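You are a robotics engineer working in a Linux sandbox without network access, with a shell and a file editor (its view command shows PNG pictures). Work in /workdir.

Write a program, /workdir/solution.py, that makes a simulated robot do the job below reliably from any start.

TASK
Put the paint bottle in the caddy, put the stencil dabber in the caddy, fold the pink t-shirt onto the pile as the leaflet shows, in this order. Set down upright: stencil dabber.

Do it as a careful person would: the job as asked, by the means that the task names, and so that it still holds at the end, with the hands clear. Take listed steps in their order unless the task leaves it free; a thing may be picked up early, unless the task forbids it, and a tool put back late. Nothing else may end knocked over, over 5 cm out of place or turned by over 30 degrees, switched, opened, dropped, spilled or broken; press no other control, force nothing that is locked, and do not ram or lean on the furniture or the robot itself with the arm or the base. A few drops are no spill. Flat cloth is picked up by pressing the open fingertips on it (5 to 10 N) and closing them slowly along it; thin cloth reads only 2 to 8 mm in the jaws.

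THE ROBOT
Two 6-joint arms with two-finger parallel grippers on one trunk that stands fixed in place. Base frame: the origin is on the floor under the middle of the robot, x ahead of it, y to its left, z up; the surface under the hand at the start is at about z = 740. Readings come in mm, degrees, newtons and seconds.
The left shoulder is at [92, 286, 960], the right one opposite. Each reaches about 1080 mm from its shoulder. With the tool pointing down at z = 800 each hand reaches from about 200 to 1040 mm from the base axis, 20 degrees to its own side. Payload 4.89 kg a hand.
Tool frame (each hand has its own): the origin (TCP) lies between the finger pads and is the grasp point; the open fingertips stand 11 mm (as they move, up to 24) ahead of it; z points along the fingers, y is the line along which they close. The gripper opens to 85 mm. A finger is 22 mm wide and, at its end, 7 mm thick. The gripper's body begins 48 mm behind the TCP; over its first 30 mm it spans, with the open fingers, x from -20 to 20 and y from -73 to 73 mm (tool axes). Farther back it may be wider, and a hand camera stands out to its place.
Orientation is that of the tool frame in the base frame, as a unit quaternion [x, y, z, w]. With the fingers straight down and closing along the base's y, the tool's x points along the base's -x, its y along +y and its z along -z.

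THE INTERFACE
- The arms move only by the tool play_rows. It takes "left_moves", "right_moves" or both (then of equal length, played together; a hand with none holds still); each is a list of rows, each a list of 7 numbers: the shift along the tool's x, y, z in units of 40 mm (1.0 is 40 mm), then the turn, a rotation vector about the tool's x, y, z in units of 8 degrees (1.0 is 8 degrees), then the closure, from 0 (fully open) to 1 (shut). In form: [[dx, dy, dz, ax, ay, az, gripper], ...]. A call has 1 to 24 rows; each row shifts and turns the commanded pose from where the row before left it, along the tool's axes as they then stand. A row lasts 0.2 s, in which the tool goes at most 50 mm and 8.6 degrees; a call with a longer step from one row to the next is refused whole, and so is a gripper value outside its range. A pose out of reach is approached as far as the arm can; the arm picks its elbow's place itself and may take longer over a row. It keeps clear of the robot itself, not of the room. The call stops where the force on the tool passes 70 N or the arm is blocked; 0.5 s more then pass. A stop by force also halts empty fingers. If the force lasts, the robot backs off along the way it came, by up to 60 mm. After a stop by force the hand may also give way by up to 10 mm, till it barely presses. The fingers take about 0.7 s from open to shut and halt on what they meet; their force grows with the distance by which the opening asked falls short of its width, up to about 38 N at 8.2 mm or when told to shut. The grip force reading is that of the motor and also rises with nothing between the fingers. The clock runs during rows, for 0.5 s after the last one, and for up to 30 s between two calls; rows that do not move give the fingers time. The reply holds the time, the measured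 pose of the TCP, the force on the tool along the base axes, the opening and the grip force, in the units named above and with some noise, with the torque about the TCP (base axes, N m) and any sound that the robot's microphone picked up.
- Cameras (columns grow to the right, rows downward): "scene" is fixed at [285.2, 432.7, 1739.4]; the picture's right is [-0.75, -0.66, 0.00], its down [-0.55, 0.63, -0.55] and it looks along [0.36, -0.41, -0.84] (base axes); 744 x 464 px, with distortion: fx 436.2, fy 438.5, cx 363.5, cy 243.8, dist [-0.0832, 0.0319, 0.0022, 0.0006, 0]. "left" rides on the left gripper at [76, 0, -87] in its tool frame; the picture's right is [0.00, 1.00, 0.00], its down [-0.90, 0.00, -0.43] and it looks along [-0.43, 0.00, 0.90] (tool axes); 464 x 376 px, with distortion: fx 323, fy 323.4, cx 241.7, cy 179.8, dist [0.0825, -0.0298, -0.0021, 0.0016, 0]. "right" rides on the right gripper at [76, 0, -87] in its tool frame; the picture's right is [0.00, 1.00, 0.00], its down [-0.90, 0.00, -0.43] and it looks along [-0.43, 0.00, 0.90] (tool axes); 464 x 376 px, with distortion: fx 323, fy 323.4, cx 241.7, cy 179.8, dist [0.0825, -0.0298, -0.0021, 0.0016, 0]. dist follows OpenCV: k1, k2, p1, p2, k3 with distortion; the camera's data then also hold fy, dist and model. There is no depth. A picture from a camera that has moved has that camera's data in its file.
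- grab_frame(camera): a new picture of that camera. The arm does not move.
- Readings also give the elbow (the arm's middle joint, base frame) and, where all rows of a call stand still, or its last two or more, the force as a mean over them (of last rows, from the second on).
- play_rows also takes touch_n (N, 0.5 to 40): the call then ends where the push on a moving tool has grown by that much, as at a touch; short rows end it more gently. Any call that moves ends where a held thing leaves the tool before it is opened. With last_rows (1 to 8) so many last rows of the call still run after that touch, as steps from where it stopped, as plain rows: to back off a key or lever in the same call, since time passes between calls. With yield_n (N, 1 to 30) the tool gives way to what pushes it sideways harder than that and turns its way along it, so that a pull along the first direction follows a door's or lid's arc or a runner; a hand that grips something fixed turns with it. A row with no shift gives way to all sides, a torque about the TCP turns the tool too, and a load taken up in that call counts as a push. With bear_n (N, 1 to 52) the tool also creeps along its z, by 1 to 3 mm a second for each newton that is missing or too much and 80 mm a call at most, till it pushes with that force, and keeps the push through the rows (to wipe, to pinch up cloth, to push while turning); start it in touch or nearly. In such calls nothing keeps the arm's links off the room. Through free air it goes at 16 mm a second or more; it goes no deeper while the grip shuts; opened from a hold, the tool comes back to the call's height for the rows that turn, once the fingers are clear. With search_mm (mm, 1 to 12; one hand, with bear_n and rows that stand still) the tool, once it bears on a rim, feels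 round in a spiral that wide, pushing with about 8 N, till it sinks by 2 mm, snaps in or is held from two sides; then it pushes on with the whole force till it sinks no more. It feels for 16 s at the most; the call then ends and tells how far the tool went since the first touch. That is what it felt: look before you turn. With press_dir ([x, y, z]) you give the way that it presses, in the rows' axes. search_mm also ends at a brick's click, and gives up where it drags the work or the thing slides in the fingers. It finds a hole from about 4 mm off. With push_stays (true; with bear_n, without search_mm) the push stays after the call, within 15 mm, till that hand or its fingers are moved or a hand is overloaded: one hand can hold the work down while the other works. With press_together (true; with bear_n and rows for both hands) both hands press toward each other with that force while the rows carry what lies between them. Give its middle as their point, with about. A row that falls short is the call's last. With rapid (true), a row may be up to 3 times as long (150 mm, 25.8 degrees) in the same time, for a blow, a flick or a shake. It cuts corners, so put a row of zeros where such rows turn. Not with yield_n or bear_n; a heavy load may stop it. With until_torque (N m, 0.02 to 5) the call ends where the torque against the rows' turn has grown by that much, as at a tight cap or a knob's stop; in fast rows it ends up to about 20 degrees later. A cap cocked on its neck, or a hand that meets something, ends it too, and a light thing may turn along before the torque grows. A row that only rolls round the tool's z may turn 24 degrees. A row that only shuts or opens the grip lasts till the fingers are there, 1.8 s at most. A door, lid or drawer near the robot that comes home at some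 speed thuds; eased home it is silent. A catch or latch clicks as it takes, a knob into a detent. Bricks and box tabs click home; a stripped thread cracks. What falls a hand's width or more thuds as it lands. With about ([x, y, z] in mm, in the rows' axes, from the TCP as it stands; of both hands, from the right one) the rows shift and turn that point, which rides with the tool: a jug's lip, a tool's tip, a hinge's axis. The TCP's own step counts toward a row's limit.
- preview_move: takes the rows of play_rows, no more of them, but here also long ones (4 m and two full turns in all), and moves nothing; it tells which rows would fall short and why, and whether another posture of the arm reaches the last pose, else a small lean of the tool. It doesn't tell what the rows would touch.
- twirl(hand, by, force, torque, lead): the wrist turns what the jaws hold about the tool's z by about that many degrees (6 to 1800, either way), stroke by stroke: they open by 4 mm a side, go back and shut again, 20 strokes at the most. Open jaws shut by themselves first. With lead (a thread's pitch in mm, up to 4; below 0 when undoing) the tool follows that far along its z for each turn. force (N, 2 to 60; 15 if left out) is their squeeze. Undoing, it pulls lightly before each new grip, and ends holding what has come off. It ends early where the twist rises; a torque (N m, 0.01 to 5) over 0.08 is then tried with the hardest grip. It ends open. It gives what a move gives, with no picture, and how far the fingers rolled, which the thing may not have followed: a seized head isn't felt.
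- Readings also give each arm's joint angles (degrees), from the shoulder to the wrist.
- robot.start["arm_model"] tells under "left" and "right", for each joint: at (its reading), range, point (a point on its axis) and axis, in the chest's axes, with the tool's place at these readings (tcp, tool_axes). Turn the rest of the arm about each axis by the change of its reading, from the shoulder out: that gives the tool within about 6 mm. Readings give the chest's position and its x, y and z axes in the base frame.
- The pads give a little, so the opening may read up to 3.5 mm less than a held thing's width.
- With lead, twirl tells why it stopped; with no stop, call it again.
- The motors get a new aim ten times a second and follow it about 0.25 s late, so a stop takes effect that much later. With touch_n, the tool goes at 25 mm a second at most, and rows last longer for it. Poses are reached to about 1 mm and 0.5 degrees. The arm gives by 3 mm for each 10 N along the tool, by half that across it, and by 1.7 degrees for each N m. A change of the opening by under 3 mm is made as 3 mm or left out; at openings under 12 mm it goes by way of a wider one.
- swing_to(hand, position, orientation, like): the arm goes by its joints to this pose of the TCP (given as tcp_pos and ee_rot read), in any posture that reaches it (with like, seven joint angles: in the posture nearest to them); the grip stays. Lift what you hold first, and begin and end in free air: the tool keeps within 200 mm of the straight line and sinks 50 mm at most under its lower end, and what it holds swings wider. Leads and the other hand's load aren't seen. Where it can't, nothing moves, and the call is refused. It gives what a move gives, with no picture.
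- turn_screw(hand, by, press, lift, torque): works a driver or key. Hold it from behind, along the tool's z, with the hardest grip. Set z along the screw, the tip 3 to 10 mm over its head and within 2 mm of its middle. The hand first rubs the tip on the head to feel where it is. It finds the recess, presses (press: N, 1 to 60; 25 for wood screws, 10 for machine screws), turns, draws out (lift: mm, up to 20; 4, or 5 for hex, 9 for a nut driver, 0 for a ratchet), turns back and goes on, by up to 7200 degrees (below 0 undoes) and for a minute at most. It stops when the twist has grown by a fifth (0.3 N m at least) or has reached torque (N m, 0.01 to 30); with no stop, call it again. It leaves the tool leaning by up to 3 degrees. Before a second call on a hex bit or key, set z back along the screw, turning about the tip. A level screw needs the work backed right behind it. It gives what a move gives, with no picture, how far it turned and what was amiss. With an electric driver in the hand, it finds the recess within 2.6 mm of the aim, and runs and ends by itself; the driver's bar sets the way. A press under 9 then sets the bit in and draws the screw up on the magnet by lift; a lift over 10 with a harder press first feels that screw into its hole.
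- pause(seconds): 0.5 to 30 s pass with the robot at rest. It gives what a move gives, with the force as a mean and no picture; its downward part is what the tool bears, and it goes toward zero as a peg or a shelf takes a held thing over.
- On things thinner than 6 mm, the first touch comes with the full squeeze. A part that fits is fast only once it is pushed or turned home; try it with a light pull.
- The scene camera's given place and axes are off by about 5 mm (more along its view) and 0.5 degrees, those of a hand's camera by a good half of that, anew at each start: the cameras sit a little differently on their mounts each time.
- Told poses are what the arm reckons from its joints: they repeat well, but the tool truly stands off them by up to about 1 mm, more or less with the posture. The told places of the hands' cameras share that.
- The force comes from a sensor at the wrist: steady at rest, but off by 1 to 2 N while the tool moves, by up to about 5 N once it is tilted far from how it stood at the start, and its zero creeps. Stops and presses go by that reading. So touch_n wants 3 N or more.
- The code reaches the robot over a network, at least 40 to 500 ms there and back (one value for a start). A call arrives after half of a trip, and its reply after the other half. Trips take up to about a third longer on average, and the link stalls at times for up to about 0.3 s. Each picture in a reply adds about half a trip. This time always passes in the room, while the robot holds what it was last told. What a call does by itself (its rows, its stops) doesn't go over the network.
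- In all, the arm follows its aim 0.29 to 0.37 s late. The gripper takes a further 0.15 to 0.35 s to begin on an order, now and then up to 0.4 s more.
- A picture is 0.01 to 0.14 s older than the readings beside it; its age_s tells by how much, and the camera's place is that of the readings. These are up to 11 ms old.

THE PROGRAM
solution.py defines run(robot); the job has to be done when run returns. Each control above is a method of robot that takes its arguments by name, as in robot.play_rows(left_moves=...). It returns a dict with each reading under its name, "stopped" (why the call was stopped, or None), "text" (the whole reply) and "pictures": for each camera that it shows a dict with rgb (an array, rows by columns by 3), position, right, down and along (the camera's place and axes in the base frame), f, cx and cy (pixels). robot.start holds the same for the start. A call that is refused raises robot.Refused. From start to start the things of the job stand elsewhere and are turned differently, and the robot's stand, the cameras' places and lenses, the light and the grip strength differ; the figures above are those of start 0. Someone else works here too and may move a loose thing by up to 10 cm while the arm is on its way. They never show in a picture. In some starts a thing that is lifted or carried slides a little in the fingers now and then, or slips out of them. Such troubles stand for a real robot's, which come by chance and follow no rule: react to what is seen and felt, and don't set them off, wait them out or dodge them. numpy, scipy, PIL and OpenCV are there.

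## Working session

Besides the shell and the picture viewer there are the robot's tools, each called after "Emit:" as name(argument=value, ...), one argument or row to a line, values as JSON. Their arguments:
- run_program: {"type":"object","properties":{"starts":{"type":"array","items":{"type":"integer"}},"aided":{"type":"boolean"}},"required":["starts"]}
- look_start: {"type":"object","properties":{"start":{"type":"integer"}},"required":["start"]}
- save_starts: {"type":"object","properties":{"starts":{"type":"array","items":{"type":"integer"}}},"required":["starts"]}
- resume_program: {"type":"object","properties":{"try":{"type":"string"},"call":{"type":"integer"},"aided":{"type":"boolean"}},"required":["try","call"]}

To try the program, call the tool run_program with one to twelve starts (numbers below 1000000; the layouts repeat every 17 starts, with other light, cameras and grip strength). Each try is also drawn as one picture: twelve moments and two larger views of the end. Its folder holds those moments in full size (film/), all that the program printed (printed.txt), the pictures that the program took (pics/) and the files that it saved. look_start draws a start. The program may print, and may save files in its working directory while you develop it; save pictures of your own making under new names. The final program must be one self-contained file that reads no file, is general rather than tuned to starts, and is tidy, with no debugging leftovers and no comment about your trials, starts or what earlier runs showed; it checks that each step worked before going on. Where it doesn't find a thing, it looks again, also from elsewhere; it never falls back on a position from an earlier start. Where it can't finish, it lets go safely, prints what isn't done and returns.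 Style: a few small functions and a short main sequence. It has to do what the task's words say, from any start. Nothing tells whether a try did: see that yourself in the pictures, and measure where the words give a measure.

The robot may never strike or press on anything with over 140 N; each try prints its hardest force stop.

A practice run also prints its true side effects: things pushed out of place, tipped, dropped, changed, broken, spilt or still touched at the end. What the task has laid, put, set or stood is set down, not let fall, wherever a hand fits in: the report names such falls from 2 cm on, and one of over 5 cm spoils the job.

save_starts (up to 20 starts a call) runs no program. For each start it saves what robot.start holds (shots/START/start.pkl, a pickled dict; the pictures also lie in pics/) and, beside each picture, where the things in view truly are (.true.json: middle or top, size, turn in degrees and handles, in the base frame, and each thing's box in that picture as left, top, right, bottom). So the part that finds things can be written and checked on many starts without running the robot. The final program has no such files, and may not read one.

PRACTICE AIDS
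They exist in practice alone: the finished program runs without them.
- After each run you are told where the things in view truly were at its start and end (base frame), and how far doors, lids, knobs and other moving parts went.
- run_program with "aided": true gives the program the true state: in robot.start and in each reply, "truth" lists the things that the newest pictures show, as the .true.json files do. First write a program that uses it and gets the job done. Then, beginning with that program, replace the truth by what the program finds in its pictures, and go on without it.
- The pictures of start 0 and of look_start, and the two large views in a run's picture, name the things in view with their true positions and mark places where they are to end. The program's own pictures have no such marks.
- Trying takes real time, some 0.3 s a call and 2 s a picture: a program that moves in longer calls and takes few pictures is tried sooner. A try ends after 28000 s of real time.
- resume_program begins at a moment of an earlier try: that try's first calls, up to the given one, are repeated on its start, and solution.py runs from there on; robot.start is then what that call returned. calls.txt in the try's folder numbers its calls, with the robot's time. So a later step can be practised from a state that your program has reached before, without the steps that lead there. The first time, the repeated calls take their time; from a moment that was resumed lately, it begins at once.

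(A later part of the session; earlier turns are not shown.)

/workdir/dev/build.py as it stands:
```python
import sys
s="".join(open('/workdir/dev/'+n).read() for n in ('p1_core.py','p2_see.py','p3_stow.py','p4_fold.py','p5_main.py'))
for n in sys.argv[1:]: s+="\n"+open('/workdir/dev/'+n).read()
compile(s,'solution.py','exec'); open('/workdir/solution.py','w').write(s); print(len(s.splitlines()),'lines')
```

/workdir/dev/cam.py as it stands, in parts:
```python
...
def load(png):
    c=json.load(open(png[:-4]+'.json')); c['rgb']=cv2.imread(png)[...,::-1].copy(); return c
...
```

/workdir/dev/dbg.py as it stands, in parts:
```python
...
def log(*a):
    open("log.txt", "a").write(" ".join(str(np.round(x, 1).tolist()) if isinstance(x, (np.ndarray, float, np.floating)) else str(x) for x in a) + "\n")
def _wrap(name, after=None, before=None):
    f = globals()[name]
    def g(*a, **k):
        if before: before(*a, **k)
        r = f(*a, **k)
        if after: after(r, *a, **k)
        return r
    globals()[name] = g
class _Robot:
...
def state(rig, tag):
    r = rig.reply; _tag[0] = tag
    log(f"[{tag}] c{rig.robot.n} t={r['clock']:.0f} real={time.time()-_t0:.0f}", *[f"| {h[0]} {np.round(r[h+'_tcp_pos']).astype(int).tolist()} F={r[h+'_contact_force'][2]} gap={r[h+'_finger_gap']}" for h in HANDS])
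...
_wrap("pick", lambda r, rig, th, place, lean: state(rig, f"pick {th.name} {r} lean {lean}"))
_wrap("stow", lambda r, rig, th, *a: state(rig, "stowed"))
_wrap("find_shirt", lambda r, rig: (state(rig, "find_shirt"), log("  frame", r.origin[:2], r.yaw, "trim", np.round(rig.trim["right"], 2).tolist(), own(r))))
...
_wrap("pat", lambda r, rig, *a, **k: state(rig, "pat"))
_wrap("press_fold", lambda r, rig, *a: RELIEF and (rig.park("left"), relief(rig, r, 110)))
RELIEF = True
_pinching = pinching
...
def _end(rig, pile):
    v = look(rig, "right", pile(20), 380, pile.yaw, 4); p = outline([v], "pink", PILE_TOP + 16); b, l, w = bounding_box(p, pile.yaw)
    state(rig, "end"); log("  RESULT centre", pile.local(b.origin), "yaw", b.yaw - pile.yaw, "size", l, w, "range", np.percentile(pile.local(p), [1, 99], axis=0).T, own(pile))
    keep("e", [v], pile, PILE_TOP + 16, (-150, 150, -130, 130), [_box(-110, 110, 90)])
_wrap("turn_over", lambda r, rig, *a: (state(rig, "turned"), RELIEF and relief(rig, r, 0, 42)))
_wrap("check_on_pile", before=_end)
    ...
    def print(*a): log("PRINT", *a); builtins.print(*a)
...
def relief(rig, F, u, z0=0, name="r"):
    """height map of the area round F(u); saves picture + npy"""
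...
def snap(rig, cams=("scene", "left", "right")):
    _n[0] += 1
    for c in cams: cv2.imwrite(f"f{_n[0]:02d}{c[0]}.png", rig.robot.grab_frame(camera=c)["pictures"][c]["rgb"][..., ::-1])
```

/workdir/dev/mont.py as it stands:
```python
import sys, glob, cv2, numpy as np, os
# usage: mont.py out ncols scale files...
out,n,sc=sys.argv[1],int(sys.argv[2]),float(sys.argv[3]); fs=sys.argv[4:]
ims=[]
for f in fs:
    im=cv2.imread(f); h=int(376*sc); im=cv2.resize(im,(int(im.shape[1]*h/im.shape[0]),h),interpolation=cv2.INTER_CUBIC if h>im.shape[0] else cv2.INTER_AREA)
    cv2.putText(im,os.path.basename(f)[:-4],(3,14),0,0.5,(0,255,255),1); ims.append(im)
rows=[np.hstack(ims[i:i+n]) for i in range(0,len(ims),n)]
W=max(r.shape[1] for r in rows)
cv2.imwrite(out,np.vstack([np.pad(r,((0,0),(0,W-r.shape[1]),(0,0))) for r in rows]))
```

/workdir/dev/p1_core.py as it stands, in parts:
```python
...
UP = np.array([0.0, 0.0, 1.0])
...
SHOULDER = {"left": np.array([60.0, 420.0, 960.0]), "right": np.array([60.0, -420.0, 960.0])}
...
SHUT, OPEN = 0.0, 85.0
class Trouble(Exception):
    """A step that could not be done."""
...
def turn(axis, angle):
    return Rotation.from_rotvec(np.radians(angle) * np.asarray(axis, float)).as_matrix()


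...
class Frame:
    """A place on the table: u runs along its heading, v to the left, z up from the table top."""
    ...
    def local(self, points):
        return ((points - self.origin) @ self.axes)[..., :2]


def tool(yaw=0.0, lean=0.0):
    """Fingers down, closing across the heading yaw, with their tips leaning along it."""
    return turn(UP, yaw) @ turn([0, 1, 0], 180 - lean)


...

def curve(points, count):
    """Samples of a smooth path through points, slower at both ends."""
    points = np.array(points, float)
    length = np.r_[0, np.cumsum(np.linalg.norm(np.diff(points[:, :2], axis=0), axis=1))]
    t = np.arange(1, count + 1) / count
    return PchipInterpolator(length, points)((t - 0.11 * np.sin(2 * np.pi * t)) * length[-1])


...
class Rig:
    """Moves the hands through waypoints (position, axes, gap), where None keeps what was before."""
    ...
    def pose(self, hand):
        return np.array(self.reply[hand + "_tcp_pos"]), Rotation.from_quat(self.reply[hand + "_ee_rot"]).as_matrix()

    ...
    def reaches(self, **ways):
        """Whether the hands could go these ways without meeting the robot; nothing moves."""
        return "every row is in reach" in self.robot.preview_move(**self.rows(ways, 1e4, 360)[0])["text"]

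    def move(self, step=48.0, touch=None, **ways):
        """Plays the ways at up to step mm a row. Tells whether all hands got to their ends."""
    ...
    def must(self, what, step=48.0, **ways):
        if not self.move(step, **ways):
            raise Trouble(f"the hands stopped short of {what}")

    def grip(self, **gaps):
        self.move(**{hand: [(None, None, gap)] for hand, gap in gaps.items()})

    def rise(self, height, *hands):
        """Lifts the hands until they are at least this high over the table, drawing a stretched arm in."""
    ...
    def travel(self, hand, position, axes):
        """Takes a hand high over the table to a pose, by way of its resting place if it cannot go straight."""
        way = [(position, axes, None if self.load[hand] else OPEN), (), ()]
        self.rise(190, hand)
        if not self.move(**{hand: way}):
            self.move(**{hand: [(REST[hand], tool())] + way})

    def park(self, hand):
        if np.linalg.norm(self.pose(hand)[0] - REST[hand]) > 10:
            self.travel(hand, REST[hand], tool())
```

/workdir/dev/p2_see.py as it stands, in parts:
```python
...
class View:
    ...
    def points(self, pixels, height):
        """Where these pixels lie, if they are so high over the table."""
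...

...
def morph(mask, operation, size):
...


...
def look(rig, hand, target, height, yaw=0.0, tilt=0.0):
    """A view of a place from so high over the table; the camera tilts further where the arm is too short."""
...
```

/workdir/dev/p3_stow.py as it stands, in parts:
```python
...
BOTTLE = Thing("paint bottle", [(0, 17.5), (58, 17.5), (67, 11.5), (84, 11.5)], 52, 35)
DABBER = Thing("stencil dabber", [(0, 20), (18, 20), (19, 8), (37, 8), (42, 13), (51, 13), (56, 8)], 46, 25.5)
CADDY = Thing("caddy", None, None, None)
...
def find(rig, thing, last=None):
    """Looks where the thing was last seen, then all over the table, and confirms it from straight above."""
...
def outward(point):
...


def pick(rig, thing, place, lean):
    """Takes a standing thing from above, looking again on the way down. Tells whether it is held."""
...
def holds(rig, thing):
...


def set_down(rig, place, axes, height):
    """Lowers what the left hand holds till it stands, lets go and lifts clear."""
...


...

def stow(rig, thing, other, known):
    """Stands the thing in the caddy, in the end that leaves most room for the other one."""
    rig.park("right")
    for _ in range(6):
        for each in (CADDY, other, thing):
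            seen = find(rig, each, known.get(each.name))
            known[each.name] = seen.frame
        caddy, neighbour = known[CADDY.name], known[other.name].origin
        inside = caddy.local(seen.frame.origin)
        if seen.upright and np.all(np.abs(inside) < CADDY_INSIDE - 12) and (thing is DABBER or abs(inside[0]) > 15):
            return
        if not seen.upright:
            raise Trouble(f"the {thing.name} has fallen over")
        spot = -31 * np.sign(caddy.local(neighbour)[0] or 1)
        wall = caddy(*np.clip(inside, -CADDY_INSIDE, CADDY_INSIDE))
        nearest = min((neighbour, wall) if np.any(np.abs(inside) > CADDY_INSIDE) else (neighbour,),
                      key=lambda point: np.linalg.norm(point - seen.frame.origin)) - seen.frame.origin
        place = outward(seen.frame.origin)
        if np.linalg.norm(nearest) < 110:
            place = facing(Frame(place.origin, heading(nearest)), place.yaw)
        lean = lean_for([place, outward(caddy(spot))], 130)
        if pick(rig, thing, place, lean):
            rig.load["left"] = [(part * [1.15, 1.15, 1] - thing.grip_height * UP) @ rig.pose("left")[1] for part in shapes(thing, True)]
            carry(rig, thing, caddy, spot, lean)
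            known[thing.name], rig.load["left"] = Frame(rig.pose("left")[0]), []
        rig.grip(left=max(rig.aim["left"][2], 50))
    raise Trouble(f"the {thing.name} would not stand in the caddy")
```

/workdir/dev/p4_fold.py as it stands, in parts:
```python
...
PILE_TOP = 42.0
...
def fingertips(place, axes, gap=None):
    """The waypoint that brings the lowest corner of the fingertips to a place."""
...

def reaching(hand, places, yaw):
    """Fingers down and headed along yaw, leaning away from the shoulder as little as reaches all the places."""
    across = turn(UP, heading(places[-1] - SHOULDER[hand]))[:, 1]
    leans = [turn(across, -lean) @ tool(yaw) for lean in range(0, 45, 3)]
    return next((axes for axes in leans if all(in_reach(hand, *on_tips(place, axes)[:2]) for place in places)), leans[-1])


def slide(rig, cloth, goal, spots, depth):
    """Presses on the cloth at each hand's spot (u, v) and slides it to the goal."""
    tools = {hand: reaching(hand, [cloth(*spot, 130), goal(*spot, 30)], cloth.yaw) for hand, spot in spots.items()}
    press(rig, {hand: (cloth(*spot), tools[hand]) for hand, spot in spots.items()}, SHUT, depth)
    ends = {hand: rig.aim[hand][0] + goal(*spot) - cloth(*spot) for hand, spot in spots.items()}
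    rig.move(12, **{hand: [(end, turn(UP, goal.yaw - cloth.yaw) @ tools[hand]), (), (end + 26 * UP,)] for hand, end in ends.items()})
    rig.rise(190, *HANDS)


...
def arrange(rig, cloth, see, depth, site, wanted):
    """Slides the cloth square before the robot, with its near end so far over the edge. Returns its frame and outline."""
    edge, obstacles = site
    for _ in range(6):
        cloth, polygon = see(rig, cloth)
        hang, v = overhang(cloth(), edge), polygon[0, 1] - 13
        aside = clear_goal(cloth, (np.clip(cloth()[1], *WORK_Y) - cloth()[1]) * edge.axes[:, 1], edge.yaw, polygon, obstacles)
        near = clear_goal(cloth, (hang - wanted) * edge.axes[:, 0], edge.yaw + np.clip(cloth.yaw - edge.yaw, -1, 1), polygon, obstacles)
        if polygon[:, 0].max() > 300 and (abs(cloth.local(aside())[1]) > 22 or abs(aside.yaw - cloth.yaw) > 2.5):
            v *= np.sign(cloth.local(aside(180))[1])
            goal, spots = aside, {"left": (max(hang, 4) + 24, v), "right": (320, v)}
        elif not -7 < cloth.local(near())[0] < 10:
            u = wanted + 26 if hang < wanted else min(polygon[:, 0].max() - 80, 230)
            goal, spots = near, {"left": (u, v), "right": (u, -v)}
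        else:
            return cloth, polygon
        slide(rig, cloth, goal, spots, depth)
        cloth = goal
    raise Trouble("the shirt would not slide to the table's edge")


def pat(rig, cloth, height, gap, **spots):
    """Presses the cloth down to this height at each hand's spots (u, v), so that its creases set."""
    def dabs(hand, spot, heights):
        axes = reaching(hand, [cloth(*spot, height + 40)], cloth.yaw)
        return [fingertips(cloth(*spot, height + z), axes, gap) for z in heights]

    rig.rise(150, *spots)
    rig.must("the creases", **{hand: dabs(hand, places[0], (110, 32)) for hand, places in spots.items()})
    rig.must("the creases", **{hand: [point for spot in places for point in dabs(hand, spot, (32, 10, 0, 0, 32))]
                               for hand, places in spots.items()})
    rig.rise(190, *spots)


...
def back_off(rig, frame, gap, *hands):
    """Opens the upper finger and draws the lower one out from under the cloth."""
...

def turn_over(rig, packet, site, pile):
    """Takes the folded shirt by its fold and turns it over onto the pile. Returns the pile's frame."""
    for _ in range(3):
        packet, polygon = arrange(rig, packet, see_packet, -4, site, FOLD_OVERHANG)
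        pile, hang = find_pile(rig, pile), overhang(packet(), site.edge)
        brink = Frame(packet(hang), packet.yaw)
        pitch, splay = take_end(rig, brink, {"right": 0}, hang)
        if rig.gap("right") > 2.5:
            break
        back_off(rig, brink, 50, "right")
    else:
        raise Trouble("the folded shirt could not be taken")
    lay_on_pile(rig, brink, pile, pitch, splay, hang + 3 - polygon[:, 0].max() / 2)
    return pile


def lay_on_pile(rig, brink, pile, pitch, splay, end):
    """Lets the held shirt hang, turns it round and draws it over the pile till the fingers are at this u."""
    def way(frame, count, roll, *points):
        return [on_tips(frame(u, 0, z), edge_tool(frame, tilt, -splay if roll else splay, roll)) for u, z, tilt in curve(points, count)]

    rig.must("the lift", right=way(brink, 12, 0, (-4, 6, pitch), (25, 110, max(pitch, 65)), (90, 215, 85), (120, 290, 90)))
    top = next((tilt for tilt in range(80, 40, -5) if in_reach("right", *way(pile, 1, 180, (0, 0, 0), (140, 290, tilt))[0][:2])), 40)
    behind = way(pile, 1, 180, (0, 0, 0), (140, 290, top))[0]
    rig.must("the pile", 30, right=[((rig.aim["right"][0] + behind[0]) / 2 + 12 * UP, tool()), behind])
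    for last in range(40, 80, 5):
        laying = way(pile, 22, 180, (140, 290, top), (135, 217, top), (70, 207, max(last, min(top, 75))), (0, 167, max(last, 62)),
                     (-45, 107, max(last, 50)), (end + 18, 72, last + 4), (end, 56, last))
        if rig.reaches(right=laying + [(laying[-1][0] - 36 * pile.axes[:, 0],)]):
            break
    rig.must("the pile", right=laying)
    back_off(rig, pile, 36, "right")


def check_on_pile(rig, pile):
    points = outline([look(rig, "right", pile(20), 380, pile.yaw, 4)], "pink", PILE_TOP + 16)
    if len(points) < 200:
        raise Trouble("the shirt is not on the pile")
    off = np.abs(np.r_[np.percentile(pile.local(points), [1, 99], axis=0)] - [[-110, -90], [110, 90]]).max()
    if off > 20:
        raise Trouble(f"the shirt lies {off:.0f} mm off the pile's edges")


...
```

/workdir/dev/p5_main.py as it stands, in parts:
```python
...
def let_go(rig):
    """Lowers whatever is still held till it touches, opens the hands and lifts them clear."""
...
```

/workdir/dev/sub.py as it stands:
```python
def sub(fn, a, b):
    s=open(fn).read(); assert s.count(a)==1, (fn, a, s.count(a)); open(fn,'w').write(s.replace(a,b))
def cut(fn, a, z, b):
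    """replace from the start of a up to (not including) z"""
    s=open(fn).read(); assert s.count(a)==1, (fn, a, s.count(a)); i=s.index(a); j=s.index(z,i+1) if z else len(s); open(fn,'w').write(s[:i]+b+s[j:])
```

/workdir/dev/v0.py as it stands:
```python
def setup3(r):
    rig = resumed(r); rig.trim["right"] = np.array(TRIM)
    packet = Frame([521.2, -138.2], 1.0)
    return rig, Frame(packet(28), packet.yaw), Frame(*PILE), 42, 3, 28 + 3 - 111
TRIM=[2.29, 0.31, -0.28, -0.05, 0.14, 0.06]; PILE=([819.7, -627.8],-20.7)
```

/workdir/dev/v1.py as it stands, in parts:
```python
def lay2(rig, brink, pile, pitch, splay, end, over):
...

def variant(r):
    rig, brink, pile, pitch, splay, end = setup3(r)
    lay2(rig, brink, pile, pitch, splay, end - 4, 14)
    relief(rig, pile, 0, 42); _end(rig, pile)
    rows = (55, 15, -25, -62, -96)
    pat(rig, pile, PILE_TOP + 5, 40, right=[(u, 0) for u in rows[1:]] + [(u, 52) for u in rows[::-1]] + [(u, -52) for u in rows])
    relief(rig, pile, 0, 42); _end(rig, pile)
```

Emit:
resume_program(
  try="023_start3",
  call=225,
  aided=true,
)

```text
start 3: the program ran to its end; ended at 414 s after 34 calls; force stops 0; side effects: none; picture: runs/025_start3/film.png
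truly, at the start (base frame, mm): paint bottle middle [621.0, 167.0, 782.0], turned -135.0 degrees; caddy top [819.0, 219.0, 744.0], turned -90.0 degrees; stencil dabber middle [619.0, 52.0, 768.0], turned 122.0 degrees; pink t-shirt middle [806.0, -191.0, 742.0], its own corners (two of the hem, then the upper outer ends) [[578.0, -362.0, 742.0], [571.0, -29.0, 742.0], [916.0, 64.0, 743.0], [926.0, -441.0, 743.0]], the middle of its top edge [1009.0, -187.0, 742.0], 100% lying open; caddy middle [819.0, 219.0, 757.0], turned -90.0 degrees
truly, at the end (base frame, mm): paint bottle middle [849.0, 218.0, 786.0], turned -126.0 degrees; caddy top [819.0, 219.0, 744.0], turned -90.0 degrees; stencil dabber middle [788.0, 217.0, 772.0], turned 140.0 degrees; pink t-shirt middle [805.0, -621.0, 794.0], its own corners (two of the hem, then the upper outer ends) [[939.0, -607.0, 790.0], [892.0, -692.0, 796.0], [844.0, -570.0, 798.0], [803.0, -686.0, 801.0]], the middle of its top edge [911.0, -663.0, 787.0], 26% lying open; folded green t-shirt middle [823.0, -629.0, 771.0], turned -111.0 degrees; folded green t-shirt middle [817.0, -633.0, 750.0], turned -114.0 degrees
```

```bash
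cd /workdir; cat runs/025_start3/log.txt | sed 's/, /,/g' | cut -c1-250; python3 dev/mont.py /tmp/m.png 4 1.0 runs/023_start3/r13.png runs/025_start3/r*.png runs/025_start3/e*.png
```

```text
[back_off] c6 t=369 real=216 | l [419,379,1060] F=-0.2 gap=85.3 | r [737,-597,810] F=-0.5 gap=4.3
  tilt 140.3
  relief 1 own [[104,62,53],[91,-32,56],[4,62,59],[8,-59,62],[101,0,46]] top 79
[end] c18 t=384 real=249 | l [419,379,1060] F=-0.1 gap=85.3 | r [813,-625,1018] F=-0.2 gap=85.3
  RESULT centre [-5.5,1.2] yaw 1.7 size 226.5 176.8 range [[-118.4,107.8],[-88.8,88.2]] own [[104,62,53],[91,-32,56],[4,62,59],[8,-59,62],[101,0,46]] top 79
[pat] c24 t=405 real=349 | l [419,379,1060] F=0.3 gap=85.3 | r [711,-642,931] F=-0.3 gap=40.0
  relief 3 own [[104,62,50],[90,-34,56],[2,63,58],[5,-60,61],[98,-1,47]] top 73
[end] c34 t=414 real=358 | l [419,379,1060] F=0.4 gap=85.3 | r [813,-625,1017] F=0.1 gap=85.3
  RESULT centre [-7.6,3.4] yaw 2.8 size 226.2 178.7 range [[-120.3,105.9],[-88.2,90.0]] own [[104,62,50],[90,-34,56],[2,63,58],[5,-60,61],[98,-1,47]] top 73
```

View /tmp/m.png

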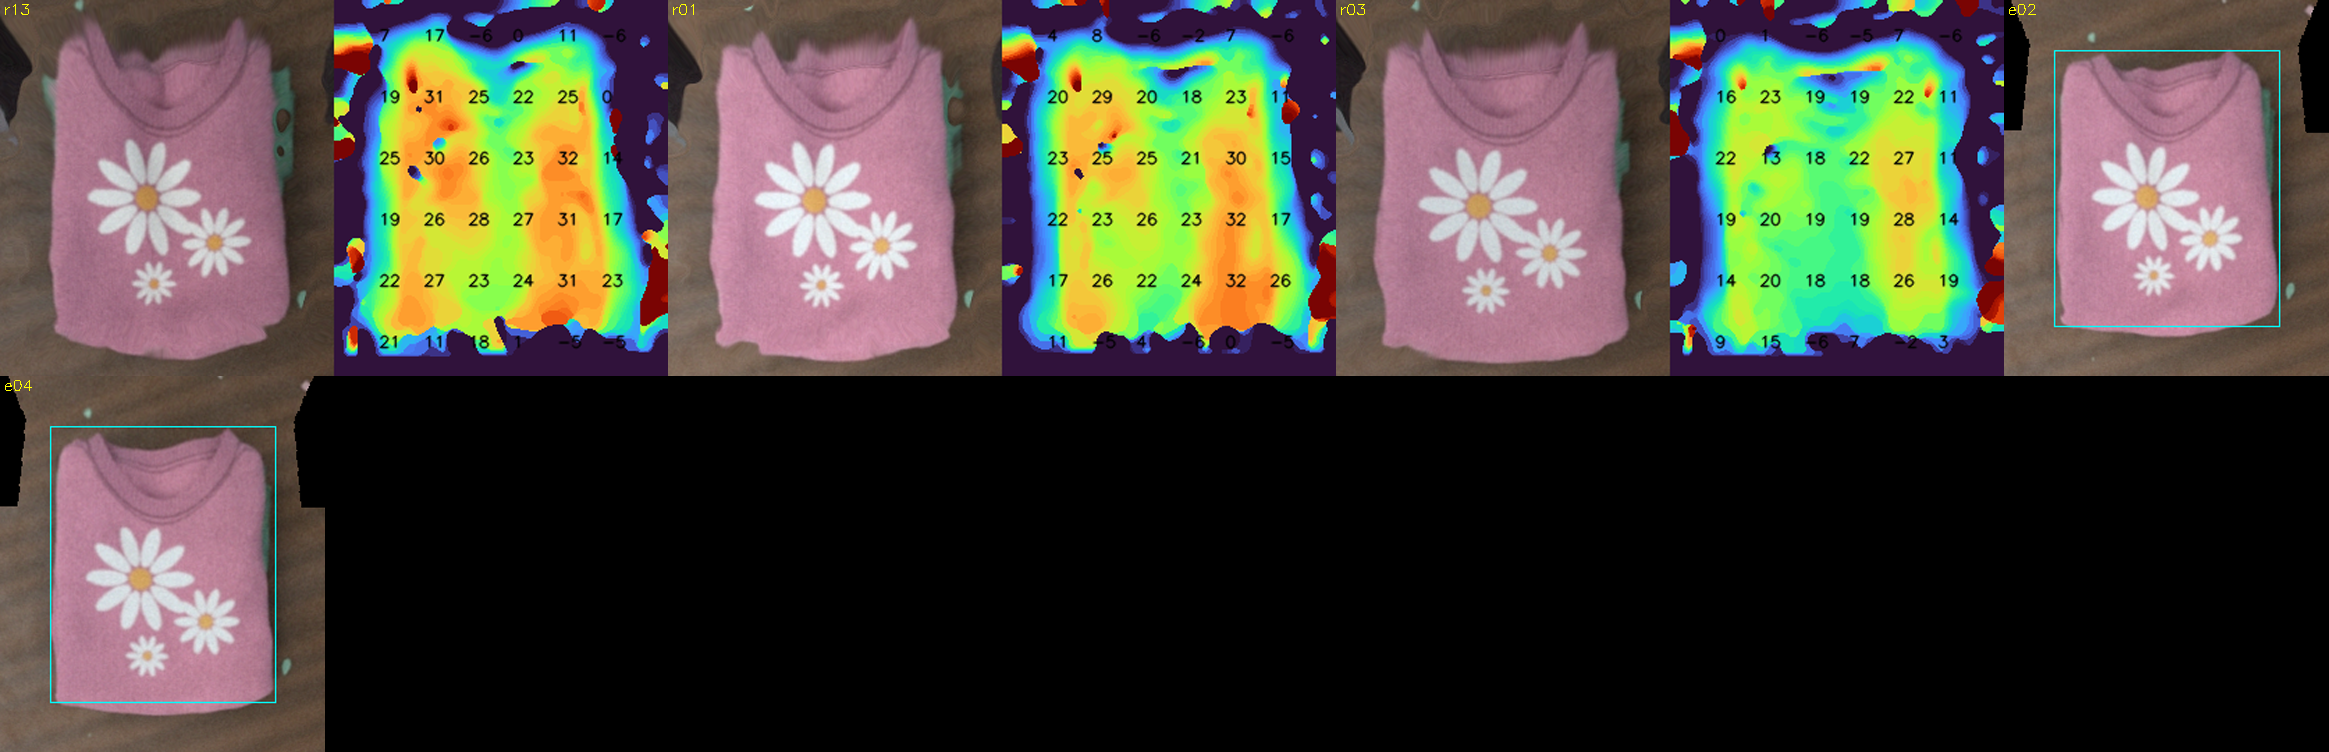

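```bash
cd /workdir/dev; python3 - <<'EOF'
s=open('v1.py').read()
i=s.index('def variant')
s=s[:i]+'''def variant(r):
    rig, brink, pile, pitch, splay, end = setup3(r)
    lay2(rig, brink, pile, pitch, splay, end + 2, 10)
    _end(rig, pile)
    rows = (55, 15, -25, -62, -96)
    axes = reaching("right", [pile(-120, 0, 80)], pile.yaw)
    rig.must("x", right=[fingertips(pile(-145, 0, z), axes, 40) for z in (150, PILE_TOP + 4)])
    rig.move(6, right=[fingertips(pile(-112, 0, PILE_TOP + 4), axes), (), fingertips(pile(-125, 0, PILE_TOP + 4), axes)])
    snap(rig)
    rig.rise(190, "right")
    _end(rig, pile)
    pat(rig, pile, PILE_TOP + 4, 30, right=[(u, v) for k, v in enumerate((0, 56, -56)) for u in (rows[1:4] if k == 0 else rows[::-1] if k == 1 else rows)])
    relief(rig, pile, 0, 42); _end(rig, pile)
'''
open('v1.py','w').write(s)
EOF
python3 build.py dbg.py v0.py v1.py
```

```text
1063 lines
```

Emit:
resume_program(
  try="023_start3",
  call=225,
  aided=true,
)

```text
start 3: the program ran to its end; ended at 413 s after 33 calls; force stops 0; side effects: none; picture: runs/026_start3/film.png
truly, at the start (base frame, mm): paint bottle middle [621.0, 167.0, 782.0], turned -135.0 degrees; caddy top [819.0, 219.0, 744.0], turned -90.0 degrees; stencil dabber middle [619.0, 52.0, 768.0], turned 122.0 degrees; pink t-shirt middle [806.0, -191.0, 742.0], its own corners (two of the hem, then the upper outer ends) [[578.0, -362.0, 742.0], [571.0, -29.0, 742.0], [916.0, 64.0, 743.0], [926.0, -441.0, 743.0]], the middle of its top edge [1009.0, -187.0, 742.0], 100% lying open; caddy middle [819.0, 219.0, 757.0], turned -90.0 degrees
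truly, at the end (base frame, mm): paint bottle middle [849.0, 218.0, 786.0], turned -126.0 degrees; caddy top [819.0, 219.0, 744.0], turned -90.0 degrees; stencil dabber middle [788.0, 217.0, 772.0], turned 140.0 degrees; pink t-shirt middle [801.0, -623.0, 794.0], its own corners (two of the hem, then the upper outer ends) [[944.0, -611.0, 797.0], [894.0, -697.0, 799.0], [846.0, -578.0, 798.0], [783.0, -685.0, 800.0]], the middle of its top edge [890.0, -683.0, 802.0], 27% lying open; folded green t-shirt middle [823.0, -629.0, 771.0], turned -111.0 degrees; folded green t-shirt middle [817.0, -633.0, 750.0], turned -114.0 degrees
```

```bash
cd /workdir; cat runs/026_start3/log.txt | sed 's/, /,/g' | cut -c1-250; python3 dev/mont.py /tmp/m.png 5 1.0 runs/026_start3/e*.png runs/026_start3/r*.png runs/026_start3/f*r.png
```

```text
[back_off] c6 t=369 real=195 | l [419,379,1060] F=-0.1 gap=85.3 | r [740,-597,810] F=-1.6 gap=4.3
  tilt 140.1
[end] c10 t=377 real=219 | l [419,379,1060] F=-0.2 gap=85.3 | r [814,-625,1018] F=-0.2 gap=85.3
  RESULT centre [1.8,-0.8] yaw 0.0 size 229.2 177.9 range [[-112.0,116.3],[-89.3,87.7]] own [[110,66,60],[97,-31,56],[9,62,58],[14,-58,62],[105,2,45]] top 79
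[end] c18 t=385 real=237 | l [419,379,1060] F=0.1 gap=85.3 | r [813,-625,1018] F=-0.2 gap=84.8
  RESULT centre [2.4,-0.6] yaw 0.2 size 226.8 178.0 range [[-111.0,115.5],[-89.4,87.5]] own [[110,66,60],[97,-31,56],[9,62,58],[14,-58,62],[106,3,45]] top 79
[pat] c23 t=404 real=336 | l [419,379,1060] F=0.1 gap=85.3 | r [710,-646,931] F=-0.6 gap=30.0
  relief 4 own [[110,60,57],[94,-38,59],[7,56,58],[-14,-66,60],[85,-27,62]] top 78
[end] c33 t=413 real=346 | l [419,379,1060] F=0.0 gap=85.3 | r [813,-625,1017] F=-0.1 gap=85.3
  RESULT centre [-9.8,-2.0] yaw -7.7 size 225.2 184.1 range [[-123.8,108.5],[-101.2,91.1]] own [[110,60,57],[94,-38,59],[7,56,58],[-14,-66,60],[85,-27,62]] top 78
```

View /tmp/m.png

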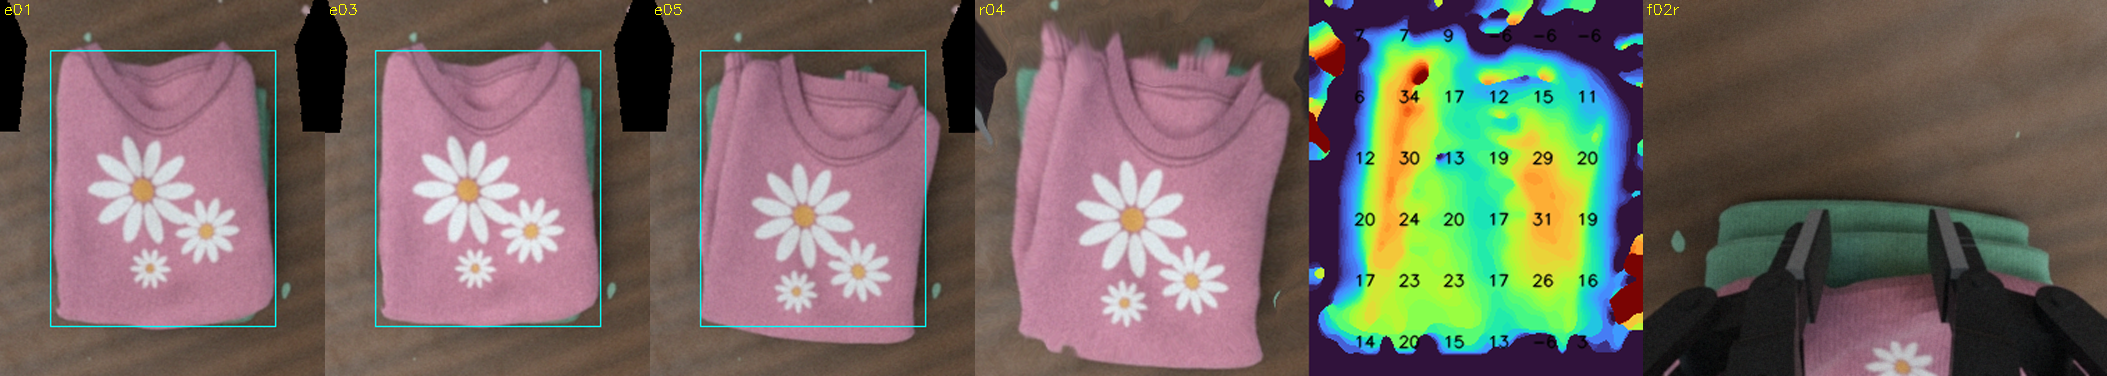

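```bash
cd /workdir/dev; python3 - <<'EOF'
from sub import *
sub('p4_fold.py','dabs(hand, places[0], (110, 32))','dabs(hand, places[0], (110, 56))')
sub('p4_fold.py','dabs(hand, spot, (32, 10, 0, 0, 32))','dabs(hand, spot, (56, 10, 0, 0, 46, 56))')
sub('p4_fold.py','cloth(*spot, height + 40)','cloth(*spot, height + 56)')
sub('v1.py','    snap(rig)\n','')
sub('v1.py','''    _end(rig, pile)
    rows''','''    rows''')
sub('v1.py','''    _end(rig, pile)
    pat''','''    pat''')
EOF
python3 build.py dbg.py v0.py v1.py
```

```text
1060 lines
```

Emit:
resume_program(
  try="023_start3",
  call=225,
  aided=true,
)

```text
start 3: the program ran to its end; ended at 413 s after 27 calls; force stops 0; side effects: none; picture: runs/027_start3/film.png
truly, at the start (base frame, mm): paint bottle middle [621.0, 167.0, 782.0], turned -135.0 degrees; caddy top [819.0, 219.0, 744.0], turned -90.0 degrees; stencil dabber middle [619.0, 52.0, 768.0], turned 122.0 degrees; pink t-shirt middle [806.0, -191.0, 742.0], its own corners (two of the hem, then the upper outer ends) [[578.0, -362.0, 742.0], [571.0, -29.0, 742.0], [916.0, 64.0, 743.0], [926.0, -441.0, 743.0]], the middle of its top edge [1009.0, -187.0, 742.0], 100% lying open; caddy middle [819.0, 219.0, 757.0], turned -90.0 degrees
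truly, at the end (base frame, mm): paint bottle middle [849.0, 218.0, 786.0], turned -126.0 degrees; caddy top [819.0, 219.0, 744.0], turned -90.0 degrees; stencil dabber middle [788.0, 217.0, 772.0], turned 140.0 degrees; pink t-shirt middle [810.0, -622.0, 795.0], its own corners (two of the hem, then the upper outer ends) [[943.0, -609.0, 791.0], [897.0, -692.0, 795.0], [848.0, -571.0, 796.0], [811.0, -687.0, 801.0]], the middle of its top edge [916.0, -663.0, 785.0], 26% lying open; folded green t-shirt middle [823.0, -629.0, 771.0], turned -111.0 degrees; folded green t-shirt middle [817.0, -633.0, 750.0], turned -114.0 degrees
```

```bash
cd /workdir; cat runs/027_start3/log.txt | sed 's/, /,/g' | cut -c1-250; python3 dev/mont.py /tmp/m.png 5 1.0 runs/027_start3/e*.png runs/027_start3/r*.png
```

```text
[back_off] c6 t=369 real=185 | l [419,379,1060] F=-0.3 gap=85.3 | r [738,-596,812] F=-1.3 gap=4.3
  tilt 140.0
[pat] c17 t=403 real=317 | l [419,379,1060] F=0.1 gap=85.3 | r [710,-647,930] F=-0.4 gap=29.7
  relief 1 own [[109,61,51],[95,-33,55],[6,63,56],[13,-58,61],[103,1,45]] top 73
[end] c27 t=412 real=328 | l [419,379,1060] F=-0.2 gap=85.3 | r [813,-626,1018] F=0.1 gap=85.3
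  RESULT centre [-2.3,1.6] yaw 1.9 size 229.9 178.1 range [[-117.0,111.2],[-89.8,88.8]] own [[109,61,51],[95,-33,55],[6,63,56],[13,-58,61],[103,1,45]] top 73
```

View /tmp/m.png

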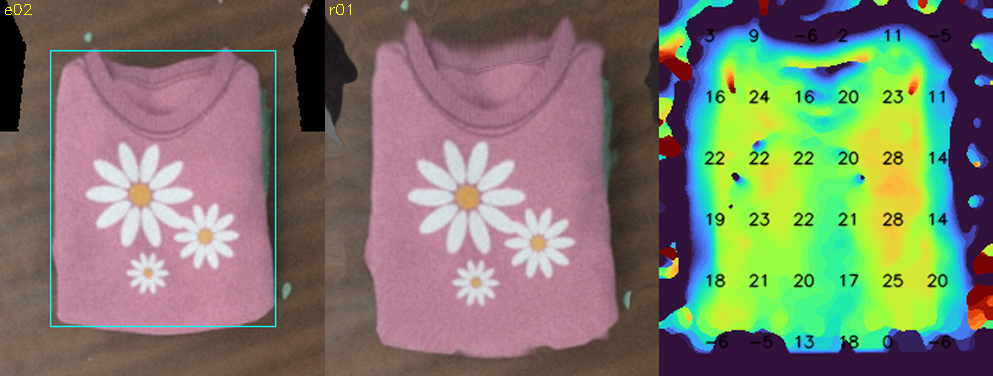

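```bash
cd /workdir/dev; python3 - <<'EOF'
from sub import *
sub('p4_fold.py','''    rig.must("the pile", right=laying)
    back_off(rig, pile, 36, "right")
''','''    rig.must("the pile", right=laying)
    rig.move(4, right=[(laying[-1][0] + 12 * pile.axes[:, 0],), ()])  # straightens the fold, whose corners trail
    back_off(rig, pile, 36, "right")


def smooth(rig, pile):
    """Pats the laid shirt flat."""
    rows = (55, 15, -25, -62, -96)
    pat(rig, pile, PILE_TOP + 4, 30, right=[(u, 0) for u in rows[1:4]] + [(u, 56) for u in rows[::-1]] + [(u, -56) for u in rows])
''')
sub('p4_fold.py','hang + 3 - polygon','hang + 6 - polygon')
sub('p4_fold.py','''    check_on_pile(rig, pile)
''','''    smooth(rig, pile)
    check_on_pile(rig, pile)
''') if open('p4_fold.py').read().endswith('\n') else sub('p4_fold.py','''site, pile)
    check_on_pile(rig, pile)''','''site, pile)
    smooth(rig, pile)
    check_on_pile(rig, pile)
''')
sub('dbg.py','''_wrap("turn_over", lambda r, rig, *a: (state(rig, "turned"), RELIEF and relief(rig, r, 0, 42)))''','''_wrap("turn_over", lambda r, rig, *a: (state(rig, "turned"), _end(rig, r)))
_wrap("smooth", lambda r, rig, pile: RELIEF and relief(rig, pile, 0, 42))''')
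sub('dbg.py','''_wrap("press_fold", lambda r, rig, *a: RELIEF and (rig.park("left"), relief(rig, r, 110)))\n''','')
EOF
tail -5 p4_fold.py; sed -n 17,32p ../runs/023_start12/calls.txt | cut -c1-200; grep -n -m12 -e "pick" -e "find " -e '!!' ../runs/023_start12/log.txt | cut -c1-200
python3 - <<'EOF'
import pickle
s=pickle.load(open('/workdir/shots/0/start.pkl','rb'))
m=s['arm_model']['left']
print([ (j['range']) for j in (m['joints'] if 'joints' in m else m)] if not isinstance(m,dict) or 'joints' in m else m)
EOF
python3 mont.py /tmp/m.png 4 0.62 $(for i in 1 2 4 5 7 10 13 16; do ls ../shots/$i/pics/*scene.png; done)
```

```text
    shirt, _ = fold_side(rig, shirt, 1, {"left": widen[0], "right": widen[2]}, (-1,))
    packet = fold_hem(rig, press_sides(rig, shirt), site)
    pile = turn_over(rig, press_fold(rig, packet), site, pile)
    smooth(rig, pile)
    check_on_pile(rig, pile)
17 23.2 s grab_frame
18 25.2 s play_rows
19 25.5 s grab_frame
20 29.9 s play_rows
21 31.6 s play_rows
22 33.4 s play_rows
23 35.4 s play_rows
24 37.1 s play_rows
25 38.5 s play_rows
26 40.6 s play_rows
27 41.0 s grab_frame
28 42.9 s play_rows
29 43.3 s grab_frame
30 45.6 s play_rows
31 46.0 s grab_frame
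32 48.0 s play_rows
1:  find caddy [929.3, 134.5] True 1.0 err [0.3, -1.5]
2:  find stencil dabber [639.4, 183.4] True 0.9 err [1.4, -1.6]
3:  find paint bottle [727.7, 119.5] True 1.0 err [0.7, -0.5]
4:[pick paint bottle True lean 12] c21 t=32 real=35 | l [729, 117, 792] F=0.3 gap=34.8 | r [520, -380, 1060] F=0.2 gap=85.2
5:  !! call 23 stopped in row 6 (left hand): the held thing left the tool; the commanded pose is now the measured one ['stopped in row 6 (left hand): the held thing left the tool; the commanded pose i
6:  find caddy [929.0, 134.2] True 1.0 err [0.0, -1.8]
7:  find stencil dabber [639.3, 184.0] True 0.9 err [1.3, -1.0]
8:  find paint bottle [772.5, 119.4] True 1.0 err [1.5, -0.6]
9:[pick paint bottle True lean 12] c43 t=65 real=75 | l [774, 119, 793] F=-0.2 gap=34.8 | r [520, -380, 1060] F=-0.1 gap=85.2
10:  find caddy [929.6, 133.5] True 1.0 err [0.6, -2.5]
11:  find stencil dabber [639.5, 183.9] True 0.9 err [1.5, -1.1]
12:  find paint bottle [956.9, 118.4] True 0.9 err [3.9, -1.6]
{'at': [-13.37, 3.89, 0.0, 99.31, 103.21, 90.01, -13.36], 'range': [[-170.0, 170.0], [-95.0, 112.0], [0.0, 0.0], [2.0, 164.0], [-66.0, 273.0], [-170.0, 170.0], [-175.0, 175.0]], 'point': [[60.0, 420.0, 0.0], [91.9, 285.7, 0.0], [91.9, 285.7, 0.0], [89.7, 419.9, 424.0], [461.0, 508.1, 334.5], [490.3, 384.6, 334.5], [587.6, 407.7, 234.5]], 'axis': [[0.0, 0.0, -1.0], [-0.2313, 0.9729, 0.0], [0.0, 0.0, 0.0], [-0.2313, 0.9729, 0.0], [0.2313, -0.9729, 0.0], [0.9729, 0.2313, 0.0002], [-0.0001, -0.0002, 1.0]], 'slides': [False, False, False, False, False, False, False], 'tcp': [587.7, 407.7, 92.5], 'tool_axes': [[-1.0, -0.0002, -0.0001], [-0.0002, 1.0, 0.0002], [0.0001, 0.0002, -1.0]]}
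```

View /tmp/m.png

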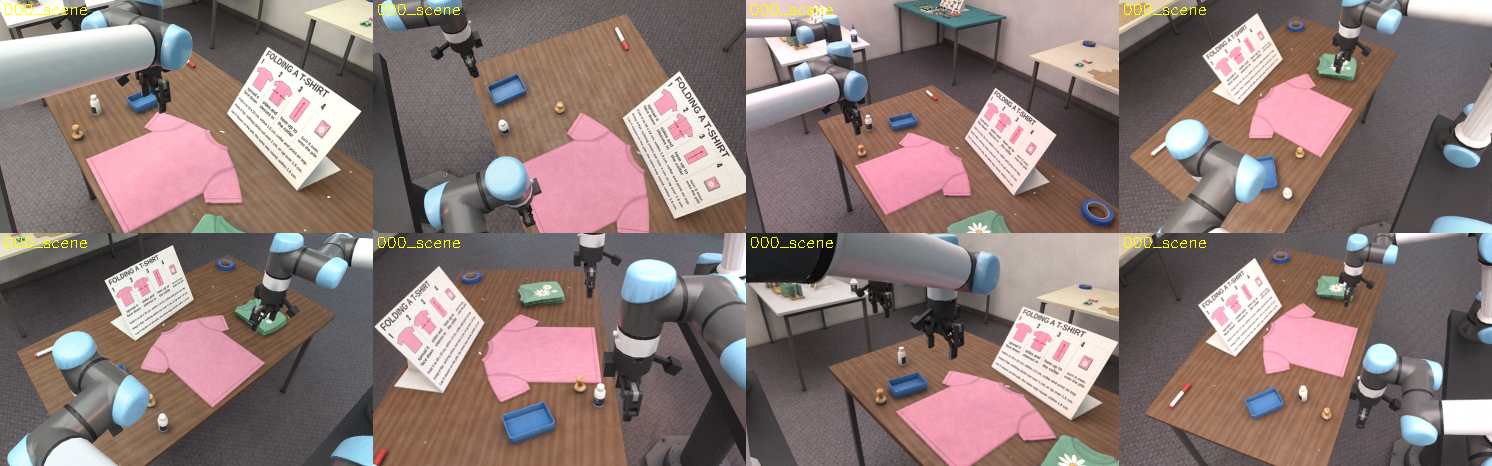

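```bash
cd /workdir/dev; python3 - <<'EOF'
from sub import *
# move reaching() to the core
s=open('p4_fold.py').read(); i=s.index('def reaching'); j=s.index('def slide'); f=s[i:j]
open('p4_fold.py','w').write(s[:i]+s[j:])
sub('p1_core.py','def curve(points',f+'def curve(points')
sub('p3_stow.py','''def stow(rig''','''def free_spot(rig):
    """The place well in reach, headed outward, that has most bare table round it."""
    view = look(rig, "left", (700, 280), 480)
    bare = morph(view.masks["wood"], cv2.MORPH_CLOSE, 9) & ~morph(view.masks[DABBER.name], cv2.MORPH_OPEN, 7)
    room = cv2.distanceTransform(bare.astype(np.uint8), cv2.DIST_L2, 3).ravel()
    places = view.points(np.argwhere(np.ones(view.size))[:, ::-1], 0)
    handy = np.abs(np.linalg.norm((places - SHOULDER["left"])[:, :2], axis=1) - 640) < 140
    return outward(places[np.argmax(room * handy)])


def take_lying(rig, thing, lying, lean):
    """Takes and lifts a fallen thing, the fingers leaning toward its foot. Returns the hand's heading, or None."""
    place = outward(lying(thing.grip_height + 14 * np.tan(np.radians(lean))))
    yaw = place.yaw + np.clip((lying.yaw - place.yaw) % 360 - 180, -145, 145)
    axes = tool(yaw, lean) if lean else reaching("left", [place(0, 0, 130)], yaw)
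    rig.travel("left", place(-100, 0, 200), tool(place.yaw))
    rig.must(f"the {thing.name}", left=[(place(-50, 0, 180), axes), (place(0, 0, 130), None, thing.grip_width + 26), (), ()])
    rig.move(5, touch=5, left=[(place(0, 0, 15),)])
    rig.move(left=[(rig.pose("left")[0] + 4 * UP,)])
    rig.grip(left=SHUT)
    rig.move(20, left=[(place(0, 0, 125),)])
    return yaw if holds(rig, thing) else None


def stand_up(rig, thing, lying):
    """Lays a fallen thing on a free spot with its foot outward, takes it again aslant and stands it there."""
    spot = free_spot(rig)
    yaw = take_lying(rig, thing, lying, 0)
    if yaw is None:
        return lying
    axes = turn(UP, spot.yaw - yaw) @ rig.aim["left"][1]
    rig.move(24, left=[(spot(25, 0, 135), axes)])
    set_down(rig, Frame(spot(25)), axes, 28)
    seen = find(rig, thing, spot)
    if not seen.upright and take_lying(rig, thing, seen.frame, 38) is not None:
        upright = tool(spot.yaw + 135, -52)
        rig.move(24, left=[(spot(0, 0, 150), tool(spot.yaw + 65)), (spot(0, 0, 110), upright)])
        set_down(rig, spot, upright, thing.grip_height + 11)
        rig.move(left=[(spot(0, 0, 200), tool(spot.yaw + 65), OPEN)])
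    return spot


def stow(rig''')
sub('p3_stow.py','''            raise Trouble(f"the {thing.name} has fallen over")
''','''            known[thing.name] = stand_up(rig, thing, seen.frame)
            continue
''')
sub('p3_stow.py','for _ in range(6):\n        for each','for _ in range(8):\n        for each')
sub('dbg.py','_wrap("stow"','''_wrap("free_spot", lambda r, rig: log("  spot", r.origin[:2], r.yaw))
_wrap("take_lying", lambda r, rig, th, ly, lean: (state(rig, f"take_lying {th.name} {lean} -> {r}"), log("   lying", ly.origin[:2], ly.yaw, _truth.get(th.name))))
_wrap("set_down", lambda r, rig, *a: state(rig, "set_down"))
_wrap("stow"''')
EOF
cat > v2.py <<'EOF'
def variant(r):
    rig, known = Rig(r), {}
    rng = np.random.default_rng(int(abs(r.start["right_tcp_pos"][1] * 10 + r.start["left_tcp_pos"][0] * 7 + r.start["pictures"]["left"]["rgb"].sum())))
    def topple(thing, other):
        rig.park("right")
        cad = find(rig, CADDY).frame; seen = find(rig, thing); oth = find(rig, other).frame
        place = outward(seen.frame.origin)
        if not pick(rig, thing, place, 30): log("no pick"); return
        rig.move(20, left=[(place(0, 0, 170),)])
        incad = rng.random() < 0.35 and np.linalg.norm((cad.origin - SHOULDER["left"])[:2]) < 830
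        tgt = Frame(cad(-25 * np.sign(cad.local(oth.origin)[0]))) if incad else place
        for psi in rng.permutation([150, 110, 60, 0, -60, -110, -150]):
            axes = tool(place.yaw + psi, -50)
            way = [(tgt(0, 0, 190), tool(place.yaw + psi / 2)), (tgt(0, 0, 190), axes), (tgt(0, 0, 90),)]
            if rig.reaches(left=way): break
        log("topple", thing.name, psi, incad)
        rig.move(left=way); rig.grip(left=OPEN); rig.move(left=[(tgt(0, 0, 200),), (None, tool(place.yaw + psi / 2))])
    for thing, other in ((BOTTLE, DABBER), (DABBER, BOTTLE)):
        try:
            topple(thing, other); stow(rig, thing, other, known)
        except Trouble as t: log("TROUBLE", t); let_go(rig)
EOF
python3 build.py dbg.py v2.py
```

```text
1101 lines
```

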